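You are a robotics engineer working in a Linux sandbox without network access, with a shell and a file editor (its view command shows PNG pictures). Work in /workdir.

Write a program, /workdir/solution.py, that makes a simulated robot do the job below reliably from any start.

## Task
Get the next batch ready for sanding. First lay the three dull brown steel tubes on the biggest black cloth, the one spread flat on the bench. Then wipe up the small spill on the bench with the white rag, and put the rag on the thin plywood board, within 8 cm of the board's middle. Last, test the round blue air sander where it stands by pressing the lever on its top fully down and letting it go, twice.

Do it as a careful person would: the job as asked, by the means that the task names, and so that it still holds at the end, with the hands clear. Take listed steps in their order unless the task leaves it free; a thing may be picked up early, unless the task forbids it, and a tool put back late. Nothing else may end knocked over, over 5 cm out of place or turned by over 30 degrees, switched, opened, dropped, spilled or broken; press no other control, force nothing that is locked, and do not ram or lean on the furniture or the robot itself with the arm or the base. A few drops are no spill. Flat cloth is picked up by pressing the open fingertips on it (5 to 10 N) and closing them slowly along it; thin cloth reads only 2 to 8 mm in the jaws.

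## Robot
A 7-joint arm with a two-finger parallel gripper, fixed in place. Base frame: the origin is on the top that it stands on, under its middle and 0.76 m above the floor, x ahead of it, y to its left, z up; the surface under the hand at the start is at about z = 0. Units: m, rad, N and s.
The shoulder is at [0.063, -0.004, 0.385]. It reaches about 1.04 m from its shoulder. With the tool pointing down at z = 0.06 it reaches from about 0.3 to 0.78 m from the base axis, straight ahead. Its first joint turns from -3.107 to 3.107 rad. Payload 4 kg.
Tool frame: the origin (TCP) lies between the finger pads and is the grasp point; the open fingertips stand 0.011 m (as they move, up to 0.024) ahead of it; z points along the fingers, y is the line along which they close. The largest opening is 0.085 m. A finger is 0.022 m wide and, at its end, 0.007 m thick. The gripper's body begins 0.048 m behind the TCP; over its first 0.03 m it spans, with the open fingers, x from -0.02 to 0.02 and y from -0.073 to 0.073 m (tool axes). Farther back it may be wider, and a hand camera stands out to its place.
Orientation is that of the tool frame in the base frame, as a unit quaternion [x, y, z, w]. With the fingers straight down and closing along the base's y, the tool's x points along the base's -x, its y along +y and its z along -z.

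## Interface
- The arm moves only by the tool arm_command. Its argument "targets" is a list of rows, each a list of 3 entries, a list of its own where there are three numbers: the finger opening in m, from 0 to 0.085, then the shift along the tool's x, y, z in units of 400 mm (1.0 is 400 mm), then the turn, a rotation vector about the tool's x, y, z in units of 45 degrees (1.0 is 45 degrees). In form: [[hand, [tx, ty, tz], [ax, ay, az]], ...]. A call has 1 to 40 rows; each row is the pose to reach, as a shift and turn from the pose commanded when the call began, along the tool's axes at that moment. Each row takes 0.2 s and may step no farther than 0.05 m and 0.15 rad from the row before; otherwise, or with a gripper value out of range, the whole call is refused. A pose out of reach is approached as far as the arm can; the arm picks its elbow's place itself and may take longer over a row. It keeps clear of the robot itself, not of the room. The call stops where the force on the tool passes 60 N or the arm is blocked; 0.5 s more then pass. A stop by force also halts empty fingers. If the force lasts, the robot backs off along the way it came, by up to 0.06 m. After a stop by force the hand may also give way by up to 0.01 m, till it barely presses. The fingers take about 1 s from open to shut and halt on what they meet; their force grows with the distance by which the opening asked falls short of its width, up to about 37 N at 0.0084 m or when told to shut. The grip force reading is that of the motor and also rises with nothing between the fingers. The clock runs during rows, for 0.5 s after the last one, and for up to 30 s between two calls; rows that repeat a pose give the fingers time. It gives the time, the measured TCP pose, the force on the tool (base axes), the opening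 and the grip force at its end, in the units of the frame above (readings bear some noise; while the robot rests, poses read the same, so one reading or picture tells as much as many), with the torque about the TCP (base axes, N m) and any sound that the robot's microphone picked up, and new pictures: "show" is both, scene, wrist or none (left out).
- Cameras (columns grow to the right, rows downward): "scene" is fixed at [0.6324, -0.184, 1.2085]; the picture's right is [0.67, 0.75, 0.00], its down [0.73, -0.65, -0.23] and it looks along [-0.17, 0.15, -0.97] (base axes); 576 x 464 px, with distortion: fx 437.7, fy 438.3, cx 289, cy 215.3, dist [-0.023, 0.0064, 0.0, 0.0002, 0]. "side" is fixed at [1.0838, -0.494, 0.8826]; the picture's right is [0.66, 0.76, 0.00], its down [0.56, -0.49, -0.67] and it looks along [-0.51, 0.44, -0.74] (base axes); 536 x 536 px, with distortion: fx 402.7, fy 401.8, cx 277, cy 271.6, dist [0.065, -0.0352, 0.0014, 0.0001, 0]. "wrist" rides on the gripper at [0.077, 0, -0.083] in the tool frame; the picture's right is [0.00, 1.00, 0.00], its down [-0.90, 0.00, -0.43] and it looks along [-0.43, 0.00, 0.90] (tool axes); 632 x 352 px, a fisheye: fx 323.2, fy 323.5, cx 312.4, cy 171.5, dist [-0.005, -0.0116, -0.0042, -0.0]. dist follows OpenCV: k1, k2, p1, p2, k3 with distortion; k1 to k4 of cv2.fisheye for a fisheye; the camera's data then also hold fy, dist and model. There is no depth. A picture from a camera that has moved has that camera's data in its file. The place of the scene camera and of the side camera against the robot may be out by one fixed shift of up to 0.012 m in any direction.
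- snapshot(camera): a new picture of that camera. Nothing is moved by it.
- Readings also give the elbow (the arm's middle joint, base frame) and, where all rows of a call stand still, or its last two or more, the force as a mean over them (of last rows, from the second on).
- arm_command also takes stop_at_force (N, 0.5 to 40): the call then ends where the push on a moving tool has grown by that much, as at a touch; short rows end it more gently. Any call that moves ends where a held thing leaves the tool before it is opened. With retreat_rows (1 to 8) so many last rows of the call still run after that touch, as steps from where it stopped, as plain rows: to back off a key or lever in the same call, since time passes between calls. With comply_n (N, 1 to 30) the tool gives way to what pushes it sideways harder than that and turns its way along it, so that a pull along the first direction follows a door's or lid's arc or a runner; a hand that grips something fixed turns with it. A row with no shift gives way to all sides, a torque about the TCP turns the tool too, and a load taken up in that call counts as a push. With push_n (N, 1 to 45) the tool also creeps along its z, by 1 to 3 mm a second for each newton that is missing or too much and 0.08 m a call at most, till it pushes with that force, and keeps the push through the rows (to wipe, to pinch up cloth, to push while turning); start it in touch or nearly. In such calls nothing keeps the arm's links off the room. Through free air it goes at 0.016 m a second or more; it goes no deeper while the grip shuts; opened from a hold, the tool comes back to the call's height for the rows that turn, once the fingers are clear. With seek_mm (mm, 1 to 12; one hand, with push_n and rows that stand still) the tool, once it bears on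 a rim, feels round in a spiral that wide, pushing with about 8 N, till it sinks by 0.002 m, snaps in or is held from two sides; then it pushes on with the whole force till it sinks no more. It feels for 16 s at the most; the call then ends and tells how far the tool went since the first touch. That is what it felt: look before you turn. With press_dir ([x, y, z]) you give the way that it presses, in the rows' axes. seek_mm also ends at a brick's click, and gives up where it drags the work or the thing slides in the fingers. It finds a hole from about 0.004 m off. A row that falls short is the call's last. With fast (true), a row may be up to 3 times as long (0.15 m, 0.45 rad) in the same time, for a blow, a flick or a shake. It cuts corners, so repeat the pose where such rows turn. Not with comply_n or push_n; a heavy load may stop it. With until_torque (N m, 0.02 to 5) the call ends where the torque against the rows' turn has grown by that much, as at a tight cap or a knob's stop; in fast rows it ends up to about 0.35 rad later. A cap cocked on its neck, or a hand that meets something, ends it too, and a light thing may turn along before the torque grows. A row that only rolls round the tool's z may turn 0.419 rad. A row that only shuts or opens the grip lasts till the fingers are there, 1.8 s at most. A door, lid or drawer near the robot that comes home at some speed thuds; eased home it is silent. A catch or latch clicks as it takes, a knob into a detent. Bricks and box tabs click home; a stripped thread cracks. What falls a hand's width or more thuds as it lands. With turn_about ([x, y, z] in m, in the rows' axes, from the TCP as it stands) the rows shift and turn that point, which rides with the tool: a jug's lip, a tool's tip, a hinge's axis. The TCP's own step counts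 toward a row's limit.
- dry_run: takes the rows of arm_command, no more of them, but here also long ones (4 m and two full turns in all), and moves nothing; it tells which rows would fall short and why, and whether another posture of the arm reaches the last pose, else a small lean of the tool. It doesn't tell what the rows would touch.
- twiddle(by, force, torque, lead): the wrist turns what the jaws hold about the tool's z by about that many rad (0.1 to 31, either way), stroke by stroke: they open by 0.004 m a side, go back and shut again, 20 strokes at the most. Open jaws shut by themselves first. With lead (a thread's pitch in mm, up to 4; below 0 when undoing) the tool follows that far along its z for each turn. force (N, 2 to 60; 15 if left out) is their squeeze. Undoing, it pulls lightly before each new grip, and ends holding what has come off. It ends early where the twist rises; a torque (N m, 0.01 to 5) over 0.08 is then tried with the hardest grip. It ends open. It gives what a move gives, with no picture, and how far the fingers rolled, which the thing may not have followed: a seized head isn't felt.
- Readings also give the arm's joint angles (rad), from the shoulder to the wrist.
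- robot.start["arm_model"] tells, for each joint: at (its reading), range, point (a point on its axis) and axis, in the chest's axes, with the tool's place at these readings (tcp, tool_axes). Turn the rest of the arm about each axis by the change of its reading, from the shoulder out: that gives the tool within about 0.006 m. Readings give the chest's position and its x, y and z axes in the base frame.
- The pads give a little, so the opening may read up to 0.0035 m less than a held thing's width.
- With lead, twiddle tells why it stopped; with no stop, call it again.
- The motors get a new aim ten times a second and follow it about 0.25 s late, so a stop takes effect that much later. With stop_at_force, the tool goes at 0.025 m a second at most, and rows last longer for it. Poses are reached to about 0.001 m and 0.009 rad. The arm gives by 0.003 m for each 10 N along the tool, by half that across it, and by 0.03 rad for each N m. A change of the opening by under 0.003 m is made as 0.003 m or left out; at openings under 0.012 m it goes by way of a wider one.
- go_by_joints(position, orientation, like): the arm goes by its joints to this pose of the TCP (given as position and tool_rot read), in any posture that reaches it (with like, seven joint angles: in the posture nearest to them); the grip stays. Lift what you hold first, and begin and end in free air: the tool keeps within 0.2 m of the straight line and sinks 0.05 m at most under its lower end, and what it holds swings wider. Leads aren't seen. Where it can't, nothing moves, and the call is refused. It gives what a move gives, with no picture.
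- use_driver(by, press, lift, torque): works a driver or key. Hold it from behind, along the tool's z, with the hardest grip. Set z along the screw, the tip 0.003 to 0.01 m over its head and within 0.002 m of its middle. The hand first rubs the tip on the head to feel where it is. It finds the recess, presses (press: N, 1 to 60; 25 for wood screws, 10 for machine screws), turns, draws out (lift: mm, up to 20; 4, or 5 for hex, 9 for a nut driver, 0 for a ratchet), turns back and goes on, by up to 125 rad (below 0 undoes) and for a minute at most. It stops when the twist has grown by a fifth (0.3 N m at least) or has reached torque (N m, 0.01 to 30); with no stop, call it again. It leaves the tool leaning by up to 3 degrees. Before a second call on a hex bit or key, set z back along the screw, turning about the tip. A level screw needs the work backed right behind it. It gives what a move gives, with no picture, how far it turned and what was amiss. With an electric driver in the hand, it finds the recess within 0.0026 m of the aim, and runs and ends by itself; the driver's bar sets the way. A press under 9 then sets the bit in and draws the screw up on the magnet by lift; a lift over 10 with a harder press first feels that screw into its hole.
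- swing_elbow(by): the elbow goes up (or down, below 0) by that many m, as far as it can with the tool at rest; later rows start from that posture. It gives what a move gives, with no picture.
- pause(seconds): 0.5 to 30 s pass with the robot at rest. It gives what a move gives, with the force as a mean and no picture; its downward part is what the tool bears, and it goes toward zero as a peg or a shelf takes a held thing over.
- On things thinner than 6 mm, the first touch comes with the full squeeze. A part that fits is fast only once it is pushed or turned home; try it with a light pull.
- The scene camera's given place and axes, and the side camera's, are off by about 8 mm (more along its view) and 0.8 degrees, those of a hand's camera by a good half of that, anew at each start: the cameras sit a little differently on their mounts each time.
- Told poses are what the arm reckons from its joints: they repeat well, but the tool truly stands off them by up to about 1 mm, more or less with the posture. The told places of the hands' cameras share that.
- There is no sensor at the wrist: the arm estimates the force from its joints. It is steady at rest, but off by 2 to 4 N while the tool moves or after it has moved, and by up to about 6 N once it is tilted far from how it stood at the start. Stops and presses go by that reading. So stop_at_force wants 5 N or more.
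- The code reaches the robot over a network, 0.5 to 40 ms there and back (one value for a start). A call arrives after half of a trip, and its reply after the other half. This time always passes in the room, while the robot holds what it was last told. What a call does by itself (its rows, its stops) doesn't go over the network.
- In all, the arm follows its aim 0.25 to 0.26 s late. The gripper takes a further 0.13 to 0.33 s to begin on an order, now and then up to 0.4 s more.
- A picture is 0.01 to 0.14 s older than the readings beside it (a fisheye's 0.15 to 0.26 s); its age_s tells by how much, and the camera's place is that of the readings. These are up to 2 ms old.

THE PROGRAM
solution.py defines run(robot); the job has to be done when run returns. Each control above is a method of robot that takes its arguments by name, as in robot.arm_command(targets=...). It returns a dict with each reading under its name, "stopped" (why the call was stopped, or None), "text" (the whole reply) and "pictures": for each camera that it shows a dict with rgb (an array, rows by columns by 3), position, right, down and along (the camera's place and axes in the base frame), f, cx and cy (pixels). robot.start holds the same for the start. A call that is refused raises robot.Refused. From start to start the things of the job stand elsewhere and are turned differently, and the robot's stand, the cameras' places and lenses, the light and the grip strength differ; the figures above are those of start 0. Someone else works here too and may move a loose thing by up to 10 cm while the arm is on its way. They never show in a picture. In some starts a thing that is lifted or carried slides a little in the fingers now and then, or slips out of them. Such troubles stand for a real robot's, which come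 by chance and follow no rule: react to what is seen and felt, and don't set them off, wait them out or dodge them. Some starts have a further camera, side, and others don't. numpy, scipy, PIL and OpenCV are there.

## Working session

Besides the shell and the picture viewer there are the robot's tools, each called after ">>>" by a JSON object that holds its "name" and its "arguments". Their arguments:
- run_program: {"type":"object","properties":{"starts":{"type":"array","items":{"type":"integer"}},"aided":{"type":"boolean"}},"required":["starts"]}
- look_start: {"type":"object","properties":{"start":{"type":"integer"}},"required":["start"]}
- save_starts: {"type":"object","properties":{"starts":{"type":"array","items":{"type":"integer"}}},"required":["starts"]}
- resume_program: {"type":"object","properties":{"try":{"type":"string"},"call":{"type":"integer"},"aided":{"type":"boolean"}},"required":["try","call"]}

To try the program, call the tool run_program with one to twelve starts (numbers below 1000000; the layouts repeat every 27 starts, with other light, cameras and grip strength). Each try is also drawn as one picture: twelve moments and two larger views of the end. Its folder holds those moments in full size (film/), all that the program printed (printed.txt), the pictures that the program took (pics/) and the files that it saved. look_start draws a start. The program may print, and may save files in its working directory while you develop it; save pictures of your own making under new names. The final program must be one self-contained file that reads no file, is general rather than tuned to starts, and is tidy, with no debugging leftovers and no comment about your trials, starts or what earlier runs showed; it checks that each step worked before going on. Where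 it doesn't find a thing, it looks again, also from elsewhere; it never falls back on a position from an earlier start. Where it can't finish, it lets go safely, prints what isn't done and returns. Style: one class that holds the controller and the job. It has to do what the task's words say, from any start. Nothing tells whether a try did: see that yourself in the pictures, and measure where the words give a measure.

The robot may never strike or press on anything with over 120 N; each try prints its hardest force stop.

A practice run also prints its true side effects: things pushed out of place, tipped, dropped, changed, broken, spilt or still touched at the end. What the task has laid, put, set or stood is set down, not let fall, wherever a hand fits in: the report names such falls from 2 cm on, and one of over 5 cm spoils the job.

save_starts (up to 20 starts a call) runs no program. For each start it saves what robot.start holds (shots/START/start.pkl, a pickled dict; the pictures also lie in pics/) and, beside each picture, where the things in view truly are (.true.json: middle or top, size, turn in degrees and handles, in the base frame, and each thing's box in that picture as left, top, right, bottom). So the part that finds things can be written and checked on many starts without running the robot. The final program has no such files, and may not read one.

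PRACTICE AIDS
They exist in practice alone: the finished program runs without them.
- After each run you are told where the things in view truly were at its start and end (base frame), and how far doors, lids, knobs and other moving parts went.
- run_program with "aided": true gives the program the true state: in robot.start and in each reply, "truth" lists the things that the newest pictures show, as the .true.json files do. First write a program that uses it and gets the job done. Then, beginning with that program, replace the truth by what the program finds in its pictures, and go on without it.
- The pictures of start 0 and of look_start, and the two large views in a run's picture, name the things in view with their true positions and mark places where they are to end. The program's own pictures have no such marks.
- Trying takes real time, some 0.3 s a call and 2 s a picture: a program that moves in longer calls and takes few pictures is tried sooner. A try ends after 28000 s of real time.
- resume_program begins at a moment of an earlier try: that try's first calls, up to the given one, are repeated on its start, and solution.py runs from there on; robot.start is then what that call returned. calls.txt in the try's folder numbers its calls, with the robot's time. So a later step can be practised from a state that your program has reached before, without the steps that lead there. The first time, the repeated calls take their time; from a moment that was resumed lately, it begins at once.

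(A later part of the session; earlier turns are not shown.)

>>> {"name": "run_program", "arguments": {"starts": [203742,318603,125992,134756,243735,289798,610879,235306,760882,206291,670682,15]}}

```text
start 203742: the program ran to its end; ended at 259 s after 158 calls; force stops 0; side effects: none; picture: runs/017_start203742/film.png
truly, at the start (base frame, m): dull steel tube middle [0.922, 0.215, 0.006], turned 129.0 degrees; black work cloth middle [0.404, 0.318, 0.001], its own corners [[0.051, 0.54, 0.001], [0.105, 0.115, 0.001], [0.733, 0.19, 0.001], [0.725, 0.548, 0.001]], 100% lying open; dull steel tube middle [0.518, -0.081, 0.006], turned -87.0 degrees; dull steel tube middle [0.704, -0.077, 0.006], turned 1.0 degrees; white rag middle [0.278, 0.115, 0.011], its own corners [[0.121, 0.116, 0.002], [0.2, 0.057, 0.001], [0.452, 0.034, 0.001], [0.335, 0.219, 0.001]], 90% lying open; plywood offcut middle [0.686, -0.212, 0.005], turned 85.0 degrees; sander lever middle [0.18, -0.271, 0.107], turned to -11.0 degrees (shut -11.0, open 1.0)
truly, at the end (base frame, m): dull steel tube middle [0.481, 0.283, 0.007], turned 180.0 degrees; black work cloth middle [0.404, 0.318, 0.001], its own corners [[0.051, 0.54, 0.001], [0.105, 0.114, 0.001], [0.733, 0.19, 0.001], [0.725, 0.548, 0.001]], 100% lying open; dull steel tube middle [0.485, 0.332, 0.007], turned 0.0 degrees; dull steel tube middle [0.477, 0.38, 0.007], turned 0.0 degrees; white rag middle [0.734, -0.207, 0.021], its own corners [[0.767, -0.163, 0.013], [0.747, -0.25, 0.009], [0.719, -0.34, 0.015], [0.796, -0.144, 0.012]], 51% lying open; plywood offcut middle [0.686, -0.212, 0.005], turned 85.0 degrees; sander lever middle [0.181, -0.273, 0.107], turned to -11.0 degrees (shut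 -11.0, open 1.0); air sander middle [0.182, -0.286, 0.058], turned -89.0 degrees; sander pad middle [0.181, -0.262, 0.008], turned to -1.0 degrees (shut 0.0, open 360.0); used P240 sanding disc middle [0.181, -0.262, 0.0], turned -90.0 degrees; blow gun trigger middle [0.27, -0.466, 0.011], turned to -0.0 degrees (shut 0.0, open 15.0); sanding block middle [0.351, -0.246, 0.015], turned -11.0 degrees; blow gun middle [0.3, -0.446, 0.011], turned -90.0 degrees; black air hose middle [0.428, -0.534, 0.011]; pressure knob middle [0.536, -0.623, 0.218], turned to 210.0 degrees (shut 0.0, open 270.0); red air valve middle [0.506, -0.67, 0.309], turned to 0.0 degrees (shut 90.0, open 0.0)
truly, parts that move: sander lever turns from -11 (shut) to 1 (open) degrees: -11 at the start, -11 to 1 on the way, -11 at the end; red air valve turns from 90 (shut) to 0 (open) degrees: 0 at the start, 0 to 0 on the way, 0 at the end; pressure knob turns from 0 (shut) to 270 (open) degrees: 210 at the start, 210 to 210 on the way, 210 at the end; sander pad turns from 0 (shut) to 360 (open) degrees: -0 at the start, -1.4 to 2 on the way, -1 at the end; blow gun trigger turns from 0 (shut) to 15 (open) degrees: -0 at the start, -0 to -0 on the way, -0 at the end
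The job is done.

start 318603: the program ran to its end; ended at 232 s after 142 calls; force stops 0; side effects: none; picture: runs/017_start318603/film.png
truly, at the start (base frame, m): dull steel tube middle [0.869, 0.167, 0.006], turned -71.0 degrees; black work cloth middle [0.404, 0.318, 0.001], its own corners [[0.051, 0.54, 0.001], [0.105, 0.115, 0.001], [0.733, 0.19, 0.001], [0.725, 0.548, 0.001]], 100% lying open; dull steel tube middle [0.599, -0.029, 0.006], turned 5.0 degrees; dull steel tube middle [0.592, -0.078, 0.006], turned 180.0 degrees; white rag middle [0.278, 0.115, 0.011], its own corners [[0.121, 0.116, 0.002], [0.2, 0.057, 0.001], [0.452, 0.034, 0.001], [0.335, 0.219, 0.001]], 90% lying open; plywood offcut middle [0.55, -0.25, 0.005], turned 0.0 degrees; sander lever middle [0.18, -0.271, 0.107], turned to -11.0 degrees (shut -11.0, open 1.0); pressure knob middle [0.536, -0.623, 0.218], turned to 210.0 degrees (shut 0.0, open 270.0); red air valve middle [0.506, -0.67, 0.309], turned to 0.0 degrees (shut 90.0, open 0.0); sanding block middle [0.35, -0.24, 0.015], turned -10.0 degrees; blow gun middle [0.3, -0.446, 0.011], turned -90.0 degrees; blow gun trigger middle [0.27, -0.466, 0.011], turned to -0.0 degrees (shut 0.0, open 15.0); black air hose middle [0.428, -0.534, 0.011]; air sander middle [0.18, -0.284, 0.058], turned -90.0 degrees; sander pad middle [0.18, -0.26, 0.008], turned to -0.0 degrees (shut 0.0, open 360.0); used P240 sanding disc middle [0.18, -0.26, 0.0], turned -90.0 degrees
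truly, at the end (base frame, m): dull steel tube middle [0.491, 0.381, 0.007], turned 0.0 degrees; black work cloth middle [0.404, 0.317, 0.001], its own corners [[0.051, 0.54, 0.001], [0.105, 0.114, 0.001], [0.733, 0.19, 0.001], [0.722, 0.548, 0.001]], 100% lying open; dull steel tube middle [0.501, 0.296, 0.007], turned 0.0 degrees; dull steel tube middle [0.489, 0.333, 0.007], turned 180.0 degrees; white rag middle [0.551, -0.293, 0.022], its own corners [[0.579, -0.343, 0.014], [0.498, -0.291, 0.01], [0.427, -0.327, 0.0], [0.636, -0.337, 0.042]], 52% lying open; plywood offcut middle [0.55, -0.25, 0.005], turned 0.0 degrees; sander lever middle [0.181, -0.274, 0.107], turned to -11.0 degrees (shut -11.0, open 1.0); air sander middle [0.18, -0.286, 0.058], turned -92.0 degrees; sander pad middle [0.181, -0.263, 0.008], turned to 2.1 degrees (shut 0.0, open 360.0); used P240 sanding disc middle [0.181, -0.263, 0.0], turned -90.0 degrees; blow gun trigger middle [0.27, -0.466, 0.011], turned to -0.0 degrees (shut 0.0, open 15.0); sanding block middle [0.35, -0.24, 0.015], turned -10.0 degrees; blow gun middle [0.3, -0.446, 0.011], turned -90.0 degrees; black air hose middle [0.428, -0.534, 0.011]; pressure knob middle [0.536, -0.623, 0.218], turned to 210.0 degrees (shut 0.0, open 270.0); red air valve middle [0.506, -0.67, 0.309], turned to 0.0 degrees (shut 90.0, open 0.0)
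truly, parts that move: sander lever turns from -11 (shut) to 1 (open) degrees: -11 at the start, -11 to 1 on the way, -11 at the end; pressure knob turns from 0 (shut) to 270 (open) degrees: 210 at the start, 210 to 210 on the way, 210 at the end; red air valve turns from 90 (shut) to 0 (open) degrees: 0 at the start, 0 to 0 on the way, 0 at the end; blow gun trigger turns from 0 (shut) to 15 (open) degrees: -0 at the start, -0 to -0 on the way, -0 at the end; sander pad turns from 0 (shut) to 360 (open) degrees: -0 at the start, -0 to 3.7 on the way, 2.1 at the end
The job is done.

start 125992: the program ran to its end; ended at 224 s after 133 calls; force stops 0; side effects: none; picture: runs/017_start125992/film.png
truly, at the start (base frame, m): dull steel tube middle [0.975, 0.156, 0.006], turned 36.0 degrees; black work cloth middle [0.454, 0.318, 0.001], its own corners [[0.101, 0.54, 0.001], [0.155, 0.115, 0.001], [0.783, 0.19, 0.001], [0.775, 0.548, 0.001]], 100% lying open; dull steel tube middle [0.367, -0.006, 0.006], turned -179.0 degrees; dull steel tube middle [0.632, -0.081, 0.006], turned -11.0 degrees; white rag middle [0.328, 0.115, 0.011], its own corners [[0.171, 0.116, 0.002], [0.25, 0.057, 0.001], [0.502, 0.034, 0.001], [0.385, 0.219, 0.001]], 90% lying open; plywood offcut middle [0.6, -0.25, 0.005], turned 0.0 degrees; sander lever middle [0.23, -0.271, 0.107], turned to -11.0 degrees (shut -11.0, open 1.0); sanding block middle [0.4, -0.24, 0.015], turned -10.0 degrees; air sander middle [0.23, -0.284, 0.058], turned -90.0 degrees; sander pad middle [0.23, -0.26, 0.008], turned to -0.0 degrees (shut 0.0, open 360.0); used P240 sanding disc middle [0.23, -0.26, 0.0], turned -90.0 degrees; tube stand middle [0.76, -0.415, 0.038],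 turned -90.0 degrees
truly, at the end (base frame, m): dull steel tube middle [0.55, 0.283, 0.007], turned 0.0 degrees; black work cloth middle [0.454, 0.318, 0.001], its own corners [[0.101, 0.54, 0.001], [0.156, 0.114, 0.001], [0.783, 0.19, 0.001], [0.775, 0.548, 0.001]], 100% lying open; dull steel tube middle [0.551, 0.379, 0.007], turned -180.0 degrees; dull steel tube middle [0.538, 0.332, 0.007], turned 0.0 degrees; white rag middle [0.61, -0.268, 0.021], its own corners [[0.654, -0.216, 0.012], [0.573, -0.269, 0.012], [0.527, -0.386, 0.0], [0.695, -0.258, 0.008]], 52% lying open; plywood offcut middle [0.6, -0.25, 0.005], turned 0.0 degrees; sander lever middle [0.231, -0.273, 0.107], turned to -11.0 degrees (shut -11.0, open 1.0); air sander middle [0.231, -0.286, 0.058], turned -91.0 degrees; sander pad middle [0.231, -0.262, 0.008], turned to 1.0 degrees (shut 0.0, open 360.0); used P240 sanding disc middle [0.231, -0.262, 0.0], turned -90.0 degrees; sanding block middle [0.4, -0.24, 0.015], turned -10.0 degrees; blow gun trigger middle [0.32, -0.466, 0.011], turned to -0.0 degrees (shut 0.0, open 15.0); blow gun middle [0.35, -0.446, 0.011], turned -90.0 degrees; black air hose middle [0.478, -0.534, 0.011]
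truly, parts that move: sander lever turns from -11 (shut) to 1 (open) degrees: -11 at the start, -11 to 1 on the way, -11 at the end; sander pad turns from 0 (shut) to 360 (open) degrees: -0 at the start, -0 to 5.7 on the way, 1 at the end; red air valve turns from 90 (shut) to 0 (open) degrees: 0 at the start, 0 to 0 on the way, 0 at the end; pressure knob turns from 0 (shut) to 270 (open) degrees: 210 at the start, 210 to 210 on the way, 210 at the end; blow gun trigger turns from 0 (shut) to 15 (open) degrees: -0 at the start, -0 to -0 on the way, -0 at the end
The job is done.

start 134756: the program ran to its end; ended at 232 s after 144 calls; force stops 0; side effects: none; picture: runs/017_start134756/film.png
truly, at the start (base frame, m): dull steel tube middle [0.861, 0.276, 0.006], turned -66.0 degrees; black work cloth middle [0.404, 0.318, 0.001], its own corners [[0.051, 0.54, 0.001], [0.105, 0.115, 0.001], [0.733, 0.19, 0.001], [0.725, 0.548, 0.001]], 100% lying open; dull steel tube middle [0.617, -0.007, 0.006], turned 2.0 degrees; dull steel tube middle [0.587, -0.07, 0.006], turned 0.0 degrees; white rag middle [0.278, 0.115, 0.011], its own corners [[0.121, 0.116, 0.002], [0.2, 0.057, 0.001], [0.452, 0.034, 0.001], [0.335, 0.219, 0.001]], 90% lying open; plywood offcut middle [0.599, -0.212, 0.005], turned -91.0 degrees; sander lever middle [0.18, -0.271, 0.107], turned to -11.0 degrees (shut -11.0, open 1.0); sanding block middle [0.35, -0.24, 0.015], turned -10.0 degrees
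truly, at the end (base frame, m): dull steel tube middle [0.736, 0.129, 0.006], turned -99.0 degrees; black work cloth middle [0.404, 0.318, 0.001], its own corners [[0.051, 0.54, 0.001], [0.105, 0.114, 0.001], [0.733, 0.19, 0.001], [0.725, 0.548, 0.001]], 100% lying open; dull steel tube middle [0.516, 0.379, 0.007], turned 0.0 degrees; dull steel tube middle [0.493, 0.331, 0.007], turned 0.0 degrees; white rag middle [0.619, -0.228, 0.023], its own corners [[0.576, -0.213, 0.01], [0.632, -0.27, 0.01], [0.639, -0.34, 0.012], [0.668, -0.152, 0.003]], 46% lying open; plywood offcut middle [0.599, -0.212, 0.005], turned -91.0 degrees; sander lever middle [0.18, -0.273, 0.107], turned to -11.0 degrees (shut -11.0, open 1.0); air sander middle [0.18, -0.285, 0.058], turned -91.0 degrees; sander pad middle [0.181, -0.262, 0.008], turned to 1.3 degrees (shut 0.0, open 360.0); used P240 sanding disc middle [0.181, -0.262, 0.0], turned -90.0 degrees; blow gun trigger middle [0.27, -0.466, 0.011], turned to -0.0 degrees (shut 0.0, open 15.0); sanding block middle [0.351, -0.248, 0.015], turned -9.0 degrees; blow gun middle [0.3, -0.446, 0.011], turned -90.0 degrees; black air hose middle [0.428, -0.534, 0.011]; pressure knob middle [0.536, -0.623, 0.218], turned to 210.0 degrees (shut 0.0, open 270.0); red air valve middle [0.506, -0.67, 0.309], turned to 0.0 degrees (shut 90.0, open 0.0)
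truly, parts that move: sander lever turns from -11 (shut) to 1 (open) degrees: -11 at the start, -11 to 1 on the way, -11 at the end; red air valve turns from 90 (shut) to 0 (open) degrees: 0 at the start, 0 to 0 on the way, 0 at the end; pressure knob turns from 0 (shut) to 270 (open) degrees: 210 at the start, 210 to 210 on the way, 210 at the end; sander pad turns from 0 (shut) to 360 (open) degrees: -0 at the start, -0 to 5.8 on the way, 1.3 at the end; blow gun trigger turns from 0 (shut) to 15 (open) degrees: -0 at the start, -0 to -0 on the way, -0 at the end
The job is done.

start 243735: the program ran to its end; ended at 235 s after 145 calls; force stops 0; side effects: none; picture: runs/017_start243735/film.png
truly, at the start (base frame, m): dull steel tube middle [0.852, 0.192, 0.006], turned 93.0 degrees; black work cloth middle [0.404, 0.318, 0.001], its own corners [[0.051, 0.54, 0.001], [0.105, 0.115, 0.001], [0.733, 0.19, 0.001], [0.725, 0.548, 0.001]], 100% lying open; dull steel tube middle [0.53, -0.02, 0.006], turned 0.0 degrees; dull steel tube middle [0.774, -0.097, 0.006], turned 2.0 degrees; white rag middle [0.278, 0.115, 0.011], its own corners [[0.121, 0.116, 0.002], [0.2, 0.057, 0.001], [0.452, 0.034, 0.001], [0.335, 0.219, 0.001]], 90% lying open; plywood offcut middle [0.55, -0.25, 0.005], turned 0.0 degrees; sander lever middle [0.18, -0.271, 0.107], turned to -11.0 degrees (shut -11.0, open 1.0)
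truly, at the end (base frame, m): dull steel tube middle [0.499, 0.284, 0.007], turned 0.0 degrees; black work cloth middle [0.404, 0.318, 0.001], its own corners [[0.051, 0.54, 0.001], [0.105, 0.114, 0.001], [0.733, 0.19, 0.001], [0.725, 0.548, 0.001]], 100% lying open; dull steel tube middle [0.491, 0.332, 0.007], turned 0.0 degrees; dull steel tube middle [0.476, 0.38, 0.007], turned 0.0 degrees; white rag middle [0.562, -0.282, 0.021], its own corners [[0.595, -0.22, 0.016], [0.525, -0.287, 0.01], [0.439, -0.349, 0.002], [0.644, -0.312, 0.015]], 48% lying open; plywood offcut middle [0.55, -0.25, 0.005], turned 0.0 degrees; sander lever middle [0.181, -0.273, 0.107], turned to -11.0 degrees (shut -11.0, open 1.0); air sander middle [0.18, -0.286, 0.058], turned -92.0 degrees; sander pad middle [0.181, -0.262, 0.008], turned to 1.9 degrees (shut 0.0, open 360.0); used P240 sanding disc middle [0.181, -0.262, 0.0], turned -90.0 degrees; blow gun trigger middle [0.27, -0.466, 0.011], turned to -0.0 degrees (shut 0.0, open 15.0); sanding block middle [0.352, -0.257, 0.015], turned -9.0 degrees; blow gun middle [0.3, -0.446, 0.011], turned -90.0 degrees; black air hose middle [0.428, -0.534, 0.011]; red air valve middle [0.506, -0.67, 0.309], turned to 0.0 degrees (shut 90.0, open 0.0); pressure knob middle [0.536, -0.623, 0.218], turned to 210.0 degrees (shut 0.0, open 270.0)
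truly, parts that move: sander lever turns from -11 (shut) to 1 (open) degrees: -11 at the start, -11 to 1 on the way, -11 at the end; red air valve turns from 90 (shut) to 0 (open) degrees: 0 at the start, 0 to 0 on the way, 0 at the end; pressure knob turns from 0 (shut) to 270 (open) degrees: 210 at the start, 210 to 210 on the way, 210 at the end; sander pad turns from 0 (shut) to 360 (open) degrees: -0 at the start, -0 to 4.8 on the way, 1.9 at the end; blow gun trigger turns from 0 (shut) to 15 (open) degrees: -0 at the start, -0 to -0 on the way, -0 at the end
The job is done.

start 289798: the program ran to its end; ended at 256 s after 156 calls; force stops 0; side effects: none; picture: runs/017_start289798/film.png
truly, at the start (base frame, m): dull steel tube middle [0.879, 0.223, 0.006], turned 50.0 degrees; black work cloth middle [0.404, 0.318, 0.001], its own corners [[0.051, 0.54, 0.001], [0.105, 0.115, 0.001], [0.733, 0.19, 0.001], [0.725, 0.548, 0.001]], 100% lying open; dull steel tube middle [0.53, -0.02, 0.006], turned 0.0 degrees; dull steel tube middle [0.777, -0.091, 0.006], turned -93.0 degrees; white rag middle [0.278, 0.115, 0.011], its own corners [[0.121, 0.116, 0.002], [0.2, 0.057, 0.001], [0.452, 0.034, 0.001], [0.335, 0.219, 0.001]], 90% lying open; plywood offcut middle [0.599, -0.185, 0.005], turned -92.0 degrees; sander lever middle [0.18, -0.271, 0.107], turned to -11.0 degrees (shut -11.0, open 1.0)
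truly, at the end (base frame, m): dull steel tube middle [0.501, 0.284, 0.007], turned 0.0 degrees; black work cloth middle [0.404, 0.318, 0.001], its own corners [[0.051, 0.54, 0.001], [0.105, 0.114, 0.001], [0.733, 0.19, 0.001], [0.725, 0.548, 0.001]], 100% lying open; dull steel tube middle [0.483, 0.331, 0.007], turned 0.0 degrees; dull steel tube middle [0.483, 0.381, 0.007], turned -179.0 degrees; white rag middle [0.586, -0.183, 0.021], its own corners [[0.565, -0.089, 0.005], [0.591, -0.173, 0.01], [0.717, -0.168, 0.009], [0.54, -0.145, 0.018]], 45% lying open; plywood offcut middle [0.599, -0.185, 0.005], turned -92.0 degrees; sander lever middle [0.181, -0.273, 0.107], turned to -11.0 degrees (shut -11.0, open 1.0); air sander middle [0.18, -0.286, 0.058], turned -91.0 degrees; sander pad middle [0.181, -0.262, 0.008], turned to 1.1 degrees (shut 0.0, open 360.0); used P240 sanding disc middle [0.181, -0.262, 0.0], turned -90.0 degrees; blow gun trigger middle [0.27, -0.466, 0.011], turned to -0.0 degrees (shut 0.0, open 15.0); sanding block middle [0.35, -0.25, 0.015], turned -11.0 degrees; blow gun middle [0.3, -0.446, 0.011], turned -90.0 degrees; black air hose middle [0.428, -0.534, 0.011]; pressure knob middle [0.536, -0.623, 0.218], turned to 210.0 degrees (shut 0.0, open 270.0); red air valve middle [0.506, -0.67, 0.309], turned to 0.0 degrees (shut 90.0, open 0.0)
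truly, parts that move: sander lever turns from -11 (shut) to 1 (open) degrees: -11 at the start, -11 to 1 on the way, -11 at the end; red air valve turns from 90 (shut) to 0 (open) degrees: 0 at the start, 0 to 0 on the way, 0 at the end; pressure knob turns from 0 (shut) to 270 (open) degrees: 210 at the start, 210 to 210 on the way, 210 at the end; sander pad turns from 0 (shut) to 360 (open) degrees: -0 at the start, -0 to 4.4 on the way, 1.1 at the end; blow gun trigger turns from 0 (shut) to 15 (open) degrees: -0 at the start, -0 to -0 on the way, -0 at the end; kitchen scale tare button slides from 0 (shut) to 2 (open) mm: -0 at the start, -0 to -0 on the way, -0 at the end
The job is done.

start 610879: the program ran to its end; ended at 223 s after 134 calls; force stops 0; side effects: none; picture: runs/017_start610879/film.png
truly, at the start (base frame, m): dull steel tube middle [0.918, 0.068, 0.006], turned 10.0 degrees; black work cloth middle [0.404, 0.318, 0.001], its own corners [[0.051, 0.54, 0.001], [0.105, 0.115, 0.001], [0.733, 0.19, 0.001], [0.725, 0.548, 0.001]], 100% lying open; dull steel tube middle [0.53, -0.02, 0.006], turned 0.0 degrees; dull steel tube middle [0.648, -0.072, 0.006], turned -174.0 degrees; white rag middle [0.278, 0.115, 0.011], its own corners [[0.121, 0.116, 0.002], [0.2, 0.057, 0.001], [0.452, 0.034, 0.001], [0.335, 0.219, 0.001]], 90% lying open; plywood offcut middle [0.688, -0.214, 0.005], turned 84.0 degrees; sander lever middle [0.18, -0.271, 0.107], turned to -11.0 degrees (shut -11.0, open 1.0); sanding block middle [0.35, -0.24, 0.015], turned -10.0 degrees; pressure knob middle [0.536, -0.623, 0.218], turned to 210.0 degrees (shut 0.0, open 270.0); red air valve middle [0.506, -0.67, 0.309], turned to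 0.0 degrees (shut 90.0, open 0.0); air sander middle [0.18, -0.284, 0.058], turned -90.0 degrees; tube stand middle [0.71, -0.415, 0.038], turned -90.0 degrees; blow gun middle [0.3, -0.446, 0.011], turned -90.0 degrees; black air hose middle [0.428, -0.534, 0.011]; blow gun trigger middle [0.27, -0.466, 0.011], turned to -0.0 degrees (shut 0.0, open 15.0); sander pad middle [0.18, -0.26, 0.008], turned to -0.0 degrees (shut 0.0, open 360.0)
truly, at the end (base frame, m): dull steel tube middle [0.488, 0.38, 0.007], turned -10.0 degrees; black work cloth middle [0.404, 0.318, 0.001], its own corners [[0.051, 0.54, 0.001], [0.105, 0.114, 0.001], [0.733, 0.19, 0.001], [0.725, 0.548, 0.001]], 100% lying open; dull steel tube middle [0.479, 0.332, 0.007], turned -10.0 degrees; dull steel tube middle [0.454, 0.296, 0.007], turned 170.0 degrees; white rag middle [0.677, -0.192, 0.018], its own corners [[0.561, -0.107, 0.011], [0.592, -0.2, 0.016], [0.701, -0.34, 0.009], [0.786, -0.152, 0.009]], 74% lying open; plywood offcut middle [0.688, -0.214, 0.005], turned 84.0 degrees; sander lever middle [0.181, -0.274, 0.107], turned to -11.0 degrees (shut -11.0, open 1.0); air sander middle [0.181, -0.286, 0.058], turned -91.0 degrees; sander pad middle [0.181, -0.263, 0.008], turned to 1.2 degrees (shut 0.0, open 360.0); used P240 sanding disc middle [0.181, -0.263, 0.0], turned -90.0 degrees; blow gun trigger middle [0.27, -0.466, 0.011], turned to -0.0 degrees (shut 0.0, open 15.0); sanding block middle [0.35, -0.24, 0.015], turned -10.0 degrees; blow gun middle [0.3, -0.446, 0.011], turned -90.0 degrees; black air hose middle [0.428, -0.534, 0.011]; pressure knob middle [0.536, -0.623, 0.218], turned to 210.0 degrees (shut 0.0, open 270.0); red air valve middle [0.506, -0.67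, 0.309], turned to 0.0 degrees (shut 90.0, open 0.0)
truly, parts that move: sander lever turns from -11 (shut) to 1 (open) degrees: -11 at the start, -11 to 1 on the way, -11 at the end; pressure knob turns from 0 (shut) to 270 (open) degrees: 210 at the start, 210 to 210 on the way, 210 at the end; red air valve turns from 90 (shut) to 0 (open) degrees: 0 at the start, 0 to 0 on the way, 0 at the end; blow gun trigger turns from 0 (shut) to 15 (open) degrees: -0 at the start, -0 to -0 on the way, -0 at the end; sander pad turns from 0 (shut) to 360 (open) degrees: -0 at the start, -0 to 3.6 on the way, 1.2 at the end
The job is done.

start 235306: the program ran to its end; ended at 256 s after 158 calls; force stops 0; side effects: none; picture: runs/017_start235306/film.png
truly, at the start (base frame, m): dull steel tube middle [0.905, 0.129, 0.006], turned -92.0 degrees; black work cloth middle [0.504, 0.317, 0.001], its own corners [[0.151, 0.54, 0.001], [0.205, 0.114, 0.001], [0.833, 0.19, 0.001], [0.825, 0.548, 0.001]], 100% lying open; dull steel tube middle [0.717, 0.011, 0.006], turned 3.0 degrees; dull steel tube middle [0.687, -0.07, 0.006], turned 0.0 degrees; white rag middle [0.378, 0.115, 0.011], its own corners [[0.221, 0.116, 0.002], [0.3, 0.057, 0.001], [0.552, 0.034, 0.001], [0.435, 0.219, 0.001]], 90% lying open; plywood offcut middle [0.801, -0.212, 0.005], turned 96.0 degrees; sander lever middle [0.28, -0.271, 0.107], turned to -11.0 degrees (shut -11.0, open 1.0); sanding block middle [0.45, -0.24, 0.015], turned -10.0 degrees; air sander middle [0.28, -0.284, 0.058], turned -90.0 degrees; sander pad middle [0.28, -0.26, 0.008], turned to -0.0 degrees (shut 0.0, open 360.0); used P240 sanding disc middle [0.28, -0.26, 0.0], turned -90.0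 degrees
truly, at the end (base frame, m): dull steel tube middle [0.587, 0.368, 0.007], turned 171.0 degrees; black work cloth middle [0.504, 0.317, 0.001], its own corners [[0.151, 0.54, 0.001], [0.205, 0.114, 0.001], [0.833, 0.19, 0.001], [0.824, 0.548, 0.001]], 100% lying open; dull steel tube middle [0.552, 0.284, 0.007], turned -10.0 degrees; dull steel tube middle [0.577, 0.331, 0.007], turned -10.0 degrees; white rag middle [0.813, -0.201, 0.023], its own corners [[0.851, -0.158, 0.013], [0.795, -0.239, 0.009], [0.833, -0.325, 0.0], [0.865, -0.121, 0.009]], 51% lying open; plywood offcut middle [0.801, -0.212, 0.005], turned 96.0 degrees; sander lever middle [0.282, -0.273, 0.107], turned to -11.0 degrees (shut -11.0, open 1.0); air sander middle [0.281, -0.286, 0.058], turned -92.0 degrees; sander pad middle [0.282, -0.262, 0.008], turned to 2.3 degrees (shut 0.0, open 360.0); used P240 sanding disc middle [0.282, -0.262, 0.0], turned -90.0 degrees; sanding block middle [0.45, -0.24, 0.015], turned -10.0 degrees; blow gun trigger middle [0.37, -0.466, 0.011], turned to -0.0 degrees (shut 0.0, open 15.0); blow gun middle [0.4, -0.446, 0.011], turned -90.0 degrees
truly, parts that move: sander lever turns from -11 (shut) to 1 (open) degrees: -11 at the start, -11 to 1 on the way, -11 at the end; sander pad turns from 0 (shut) to 360 (open) degrees: -0 at the start, -0 to 4.4 on the way, 2.3 at the end; red air valve turns from 90 (shut) to 0 (open) degrees: 0 at the start, 0 to 0 on the way, 0 at the end; pressure knob turns from 0 (shut) to 270 (open) degrees: 210 at the start, 210 to 210 on the way, 210 at the end; blow gun trigger turns from 0 (shut) to 15 (open) degrees: -0 at the start, -0 to -0 on the way, -0 at the end
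The job is done.

start 760882: the program ran to its end; ended at 272 s after 209 calls; force stops 0; side effects: none; picture: runs/017_start760882/film.png
truly, at the start (base frame, m): dull steel tube middle [0.161, 0.262, 0.006], turned 153.0 degrees; black work cloth middle [0.267, -0.363, 0.001], its own corners [[0.36, -0.77, 0.001], [0.623, -0.431, 0.001], [0.125, -0.04, 0.001], [-0.123, -0.299, 0.001]], 100% lying open; dull steel tube middle [0.417, -0.035, 0.006], turned 135.0 degrees; dull steel tube middle [0.412, 0.04, 0.006], turned 135.0 degrees; white rag middle [0.5, -0.309, 0.011], its own corners [[0.611, -0.421, 0.002], [0.596, -0.323, 0.001], [0.435, -0.129, 0.001], [0.386, -0.342, 0.001]], 90% lying open; plywood offcut middle [0.566, 0.141, 0.005], turned 135.0 degrees; sander lever middle [0.842, -0.105, 0.107], turned to -11.0 degrees (shut -11.0, open 1.0); sanded steel tube middle [0.272, -0.607, 0.018], turned 122.0 degrees; sanded steel tube middle [0.274, -0.598, 0.007], turned 122.0 degrees; sanded steel tube middle [0.256, -0.606, 0.018], turned 122.0 degrees; sanded steel tube middle [0.261, -0.602, 0.007], turned 122.0 degrees; sanded steel tube middle [0.248, -0.618, 0.018], turned 122.0 degrees; sanded steel tube middle [0.247, -0.604, 0.007], turned 122.0 degrees; sanded steel tube middle [0.229, -0.626, 0.028], turned 122.0 degrees; sanded steel tube middle [0.237, -0.625, 0.017], turned 122.0 degrees; sanded steel tube middle [0.228, -0.636, 0.017], turned 122.0 degrees
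truly, at the end (base frame, m): dull steel tube middle [0.161, 0.262, 0.006], turned 153.0 degrees; black work cloth middle [0.267, -0.363, 0.001], its own corners [[0.36, -0.77, 0.001], [0.623, -0.431, 0.001], [0.125, -0.04, 0.001], [-0.123, -0.299, 0.001]], 100% lying open; dull steel tube middle [0.442, -0.054, 0.006], turned 132.0 degrees; dull steel tube middle [0.412, 0.04, 0.006], turned 135.0 degrees; white rag middle [0.5, -0.309, 0.011], its own corners [[0.611, -0.421, 0.002], [0.596, -0.323, 0.001], [0.435, -0.129, 0.001], [0.386, -0.342, 0.001]], 90% lying open; plywood offcut middle [0.566, 0.141, 0.005], turned 135.0 degrees; sander lever middle [0.842, -0.105, 0.107], turned to -11.0 degrees (shut -11.0, open 1.0); sanding block middle [0.7, -0.007, 0.015], turned 125.0 degrees
truly, parts that move: sander lever turns from -11 (shut) to 1 (open) degrees: -11 at the start, -11 to -11 on the way, -11 at the end; sander pad turns from 0 (shut) to 360 (open) degrees: -0 at the start, -0 to -0 on the way, -0 at the end
Not done: laying the three dull tubes on the black cloth; wiping up the spill; putting the rag on the plywood board; making sure that the bench is dry and the tubes are in place; pressing the sander's lever twice

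start 206291: the program ran to its end; ended at 222 s after 133 calls; force stops 0; side effects: none; picture: runs/017_start206291/film.png
truly, at the start (base frame, m): dull steel tube middle [0.883, 0.162, 0.006], turned -127.0 degrees; black work cloth middle [0.404, 0.318, 0.001], its own corners [[0.051, 0.54, 0.001], [0.105, 0.115, 0.001], [0.733, 0.19, 0.001], [0.725, 0.548, 0.001]], 100% lying open; dull steel tube middle [0.479, 0.004, 0.006], turned -3.0 degrees; dull steel tube middle [0.587, -0.07, 0.006], turned 0.0 degrees; white rag middle [0.278, 0.115, 0.011], its own corners [[0.121, 0.116, 0.002], [0.2, 0.057, 0.001], [0.452, 0.034, 0.001], [0.335, 0.219, 0.001]], 90% lying open; plywood offcut middle [0.55, -0.25, 0.005], turned 0.0 degrees; sander lever middle [0.18, -0.271, 0.107], turned to -11.0 degrees (shut -11.0, open 1.0); sanding block middle [0.35, -0.24, 0.015], turned -10.0 degrees; air sander middle [0.18, -0.284, 0.058], turned -90.0 degrees; pressure knob middle [0.536, -0.623, 0.218], turned to 210.0 degrees (shut 0.0, open 270.0); blow gun middle [0.3, -0.446, 0.011], turned -90.0 degrees; blow gun trigger middle [0.27, -0.466, 0.011], turned to -0.0 degrees (shut 0.0, open 15.0); sander pad middle [0.18, -0.26, 0.008], turned to -0.0 degrees (shut 0.0, open 360.0); used P240 sanding disc middle [0.18, -0.26, 0.0], turned -90.0 degrees; red air valve middle [0.506, -0.67, 0.309], turned to 0.0 degrees (shut 90.0, open 0.0); black air hose middle [0.428, -0.534, 0.011]
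truly, at the end (base frame, m): dull steel tube middle [0.476, 0.379, 0.007], turned 170.0 degrees; black work cloth middle [0.404, 0.317, 0.001], its own corners [[0.051, 0.54, 0.001], [0.105, 0.114, 0.001], [0.733, 0.19, 0.001], [0.724, 0.548, 0.001]], 100% lying open; dull steel tube middle [0.453, 0.295, 0.007], turned -10.0 degrees; dull steel tube middle [0.477, 0.331, 0.007], turned -10.0 degrees; white rag middle [0.559, -0.285, 0.023], its own corners [[0.615, -0.262, 0.01], [0.526, -0.291, 0.009], [0.461, -0.221, 0.011], [0.6, -0.358, 0.009]], 40% lying open; plywood offcut middle [0.55, -0.25, 0.005], turned 0.0 degrees; sander lever middle [0.18, -0.272, 0.107], turned to -11.0 degrees (shut -11.0, open 1.0); air sander middle [0.18, -0.285, 0.058], turned -91.0 degrees; sander pad middle [0.181, -0.261, 0.008], turned to 1.7 degrees (shut 0.0, open 360.0); used P240 sanding disc middle [0.181, -0.261, 0.0], turned -90.0 degrees; blow gun trigger middle [0.27, -0.466, 0.011], turned to -0.0 degrees (shut 0.0, open 15.0); sanding block middle [0.348, -0.251, 0.015], turned -2.0 degrees; blow gun middle [0.3, -0.446, 0.011], turned -90.0 degrees; black air hose middle [0.428, -0.534, 0.011]; pressure knob middle [0.536, -0.623, 0.218], turned to 210.0 degrees (shut 0.0, open 270.0); red air valve middle [0.506, -0.67, 0.309], turned to 0.0 degrees (shut 90.0, open 0.0)
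truly, parts that move: sander lever turns from -11 (shut) to 1 (open) degrees: -11 at the start, -11 to 1 on the way, -11 at the end; pressure knob turns from 0 (shut) to 270 (open) degrees: 210 at the start, 210 to 210 on the way, 210 at the end; blow gun trigger turns from 0 (shut) to 15 (open) degrees: -0 at the start, -0 to -0 on the way, -0 at the end; sander pad turns from 0 (shut) to 360 (open) degrees: -0 at the start, -0 to 4.2 on the way, 1.7 at the end; red air valve turns from 90 (shut) to 0 (open) degrees: 0 at the start, 0 to 0 on the way, 0 at the end
The job is done.

start 670682: the program ran to its end; ended at 226 s after 133 calls; force stops 0; side effects: none; picture: runs/017_start670682/film.png
truly, at the start (base frame, m): dull steel tube middle [0.186, 0.319, 0.006], turned -12.0 degrees; black work cloth middle [0.267, -0.363, 0.001], its own corners [[0.36, -0.77, 0.001], [0.623, -0.431, 0.001], [0.125, -0.04, 0.001], [-0.123, -0.299, 0.001]], 100% lying open; dull steel tube middle [0.404, 0.002, 0.006], turned -47.0 degrees; dull steel tube middle [0.412, 0.04, 0.006], turned 135.0 degrees; white rag middle [0.5, -0.309, 0.011], its own corners [[0.61, -0.421, 0.002], [0.596, -0.323, 0.001], [0.435, -0.129, 0.001], [0.386, -0.342, 0.001]], 90% lying open; plywood offcut middle [0.482, 0.154, 0.005], turned -142.0 degrees; sander lever middle [0.842, -0.105, 0.107], turned to -11.0 degrees (shut -11.0, open 1.0); tube stand middle [0.569, 0.371, 0.038], turned 45.0 degrees; pressure knob middle [0.84, 0.395, 0.218], turned to 210.0 degrees (shut 0.0, open 270.0); sanding block middle [0.7, -0.007, 0.015], turned 125.0 degrees
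truly, at the end (base frame, m): dull steel tube middle [0.179, -0.366, 0.007], turned -50.0 degrees; black work cloth middle [0.267, -0.363, 0.001], its own corners [[0.36, -0.77, 0.001], [0.623, -0.431, 0.001], [0.125, -0.04, 0.001], [-0.122, -0.299, 0.001]], 100% lying open; dull steel tube middle [0.237, -0.293, 0.007], turned -50.0 degrees; dull steel tube middle [0.213, -0.33, 0.007], turned 130.0 degrees; white rag middle [0.455, 0.184, 0.022], its own corners [[0.393, 0.18, 0.014], [0.485, 0.213, 0.009], [0.559, 0.243, 0.0], [0.362, 0.183, 0.022]], 46% lying open; plywood offcut middle [0.482, 0.154, 0.005], turned -142.0 degrees; sander lever middle [0.847, -0.105, 0.107], turned to -11.0 degrees (shut -11.0, open 1.0); sanding block middle [0.701, -0.007, 0.015], turned 124.0 degrees; air sander middle [0.856, -0.096, 0.058], turned 45.0 degrees; sander pad middle [0.839, -0.113, 0.008], turned to 0.4 degrees (shut 0.0, open 360.0); used P240 sanding disc middle [0.839, -0.113, 0.0], turned 45.0 degrees; blow gun trigger middle [0.917, 0.096, 0.011], turned to -0.0 degrees (shut 0.0, open 15.0)
truly, parts that move: sander lever turns from -11 (shut) to 1 (open) degrees: -11 at the start, -11 to 1 on the way, -11 at the end; pressure knob turns from 0 (shut) to 270 (open) degrees: 210 at the start, 210 to 210 on the way, 210 at the end; sander pad turns from 0 (shut) to 360 (open) degrees: -0 at the start, -3.4 to 0.7 on the way, 0.4 at the end; blow gun trigger turns from 0 (shut) to 15 (open) degrees: -0 at the start, -0 to -0 on the way, -0 at the end
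The job is done.

start 15: the program ran to its end; ended at 217 s after 130 calls; force stops 0; side effects: none; picture: runs/017_start15/film.png
truly, at the start (base frame, m): dull steel tube middle [0.865, 0.157, 0.006], turned -136.0 degrees; black work cloth middle [0.404, 0.318, 0.001], its own corners [[0.051, 0.54, 0.001], [0.105, 0.115, 0.001], [0.733, 0.19, 0.001], [0.725, 0.548, 0.001]], 100% lying open; dull steel tube middle [0.53, -0.02, 0.006], turned 0.0 degrees; dull steel tube middle [0.672, -0.098, 0.006], turned -178.0 degrees; white rag middle [0.278, 0.115, 0.011], its own corners [[0.121, 0.116, 0.002], [0.2, 0.057, 0.001], [0.452, 0.034, 0.001], [0.335, 0.219, 0.001]], 90% lying open; plywood offcut middle [0.55, -0.25, 0.005], turned 0.0 degrees; sander lever middle [0.18, -0.271, 0.107], turned to -11.0 degrees (shut -11.0, open 1.0); sanding block middle [0.35, -0.24, 0.015], turned -10.0 degrees
truly, at the end (base frame, m): dull steel tube middle [0.513, 0.283, 0.007], turned 180.0 degrees; black work cloth middle [0.404, 0.318, 0.001], its own corners [[0.051, 0.54, 0.001], [0.106, 0.114, 0.001], [0.733, 0.19, 0.001], [0.725, 0.548, 0.001]], 100% lying open; dull steel tube middle [0.49, 0.331, 0.007], turned 0.0 degrees; dull steel tube middle [0.481, 0.38, 0.007], turned 180.0 degrees; white rag middle [0.572, -0.277, 0.023], its own corners [[0.656, -0.249, 0.018], [0.557, -0.248, 0.01], [0.435, -0.353, 0.009], [0.648, -0.316, 0.029]], 52% lying open; plywood offcut middle [0.55, -0.25, 0.005], turned 0.0 degrees; sander lever middle [0.182, -0.272, 0.107], turned to -11.0 degrees (shut -11.0, open 1.0); air sander middle [0.182, -0.284, 0.058], turned -87.0 degrees; sander pad middle [0.181, -0.261, 0.008], turned to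 -2.3 degrees (shut 0.0, open 360.0); used P240 sanding disc middle [0.181, -0.261, 0.0], turned -90.0 degrees; blow gun trigger middle [0.27, -0.466, 0.011], turned to -0.0 degrees (shut 0.0, open 15.0); sanding block middle [0.35, -0.248, 0.015], turned -12.0 degrees; blow gun middle [0.3, -0.446, 0.011], turned -90.0 degrees; black air hose middle [0.428, -0.534, 0.011]; pressure knob middle [0.536, -0.623, 0.218], turned to 210.0 degrees (shut 0.0, open 270.0); red air valve middle [0.506, -0.67, 0.309], turned to 0.0 degrees (shut 90.0, open 0.0)
truly, parts that move: sander lever turns from -11 (shut) to 1 (open) degrees: -11 at the start, -11 to 1 on the way, -11 at the end; red air valve turns from 90 (shut) to 0 (open) degrees: 0 at the start, 0 to 0 on the way, 0 at the end; pressure knob turns from 0 (shut) to 270 (open) degrees: 210 at the start, 210 to 210 on the way, 210 at the end; sander pad turns from 0 (shut) to 360 (open) degrees: -0 at the start, -2.3 to 7 on the way, -2.3 at the end; blow gun trigger turns from 0 (shut) to 15 (open) degrees: -0 at the start, -0 to -0 on the way, -0 at the end
The job is done.
```

```bash
cd /workdir/dev; grep -E "update_tubes|plan_grasp|sight_along|grip_tube |lay_tubes  |map_bench  |> find" ../runs/017_start134756/log.txt | cut -c1-260 | head -50
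```

```text
   > find rag {'centre': [0.3103, 0.1141], 'whole': 1.0, 'area': 0.0443, 'score': 0.7017}
   > find board {'centre': [0.5956, -0.2212], 'whole': 1.0, 'area': 0.0324, 'score': 1.1916}
   > find rag {'centre': [0.31, 0.1139], 'whole': 1.0, 'area': 0.0446, 'score': 0.7016}
   > find spill {'centre': [0.3345, -0.0761], 'whole': 1.0, 'area': 0.0034, 'score': 1.0481}
   > find sander {'centre': [0.206, -0.2696], 'whole': 1.0, 'area': 0.0054, 'score': 1.2328}
   > update_tubes  [[0.5882, -0.0663, 179.9, 0.7], [0.6177, -0.0036, 1.5, 0.6], [0.8694, 0.2814, 113.5, 0.6]]
   > map_bench  [[0.02, 0.024, 0.0], [-0.0007, 0.0033, -0.001], [0.0, 0.004, 0.0]]
   > plan_grasp  {'shape': [0.0, 0.0, 0.0, 0.0], 'firm': True}
   > sight_along_tube  {'centre': [0.5842, -0.0693], 'angle': -0.0013}
   > plan_grasp  {'shape': [0.0, 0.0, 0.0, 0.0], 'firm': True}
   > sight_along_tube  {'centre': [0.5842, -0.0701], 'angle': -0.0085}
   > grip_tube  True
   > update_tubes  [[0.4939, 0.3347, 0.1, 0.7], [0.8691, 0.2821, 113.4, 0.7], [0.6233, -0.0015, 1.7, 0.6]]
   > plan_grasp  {'shape': [0.0, 0.0, 0.0, 0.0], 'firm': True}
   > sight_along_tube  {'centre': [0.6134, -0.0068], 'angle': 0.0294}
   > plan_grasp  {'shape': [0.0, 0.0, 0.0, 0.0], 'firm': True}
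   > sight_along_tube  {'centre': [0.6134, -0.0073], 'angle': 0.0294}
   > grip_tube  True
   > update_tubes  [[0.4931, 0.3337, 179.8, 0.7], [0.5165, 0.3824, 179.8, 0.6], [0.8694, 0.2814, 113.5, 0.7]]
   > plan_grasp  None
   > sight_along_tube  {'centre': [0.862, 0.2782], 'angle': -1.1604}
   > update_tubes  [[0.7992, 0.2501, 111.0, 0.7], [0.4891, 0.3362, 0.5, 0.7], [0.5125, 0.3858, 0.5, 0.6]]
   > plan_grasp  {'shape': [0.0, 0.0, 0.0, 0.1745], 'firm': False}
   > sight_along_tube  {'centre': [0.7967, 0.2556], 'angle': -1.1974}
   > plan_grasp  {'shape': [0.0, 0.0, 0.0, 0.1745], 'firm': False}
   > sight_along_tube  {'centre': [0.7971, 0.2557], 'angle': -1.201}
   > grip_tube  True
   > update_tubes  [[0.7353, 0.1285, 80.5, 0.7], [0.4969, 0.3394, 179.9, 0.7], [0.5234, 0.3879, 179.9, 0.6], [0.3105, 0.3406, 177.2, 0.7]]
   > lay_tubes  True
   > find spill {'centre': [0.3329, -0.0796], 'whole': 1.0, 'area': 0.0032, 'score': 1.9847}
   > find board {'centre': [0.5947, -0.22], 'whole': 1.0, 'area': 0.0328, 'score': 1.7912}
   > find rag {'centre': [0.3045, 0.1147], 'whole': 1.0, 'area': 0.0424, 'score': 1.6243}
   > find rag {'centre': [0.3235, 0.056], 'whole': 1.0, 'area': 0.0411, 'score': 1.6319}
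   > find_smears  []
   > find_smears  []
   > find_smears  []
   > find rag {'centre': [0.6338, -0.2323], 'whole': 1.0, 'area': 0.0215, 'score': 1.3343}
   > find_smears  []
   > update_tubes  [[0.4916, 0.3337, 179.7, 0.7], [0.7351, 0.1269, 80.6, 0.7], [0.5094, 0.3825, 179.7, 0.6], [0.3387, 0.3442, 176.8, 0.7]]
   > lay_tubes  True
   > find sander {'centre': [0.2074, -0.2768], 'whole': 1.0, 'area': 0.0036, 'score': 2.0916}
   > find_lever_pad  [0.1808, -0.258]
   > find_lever_pad  [0.1811, -0.2572]
```

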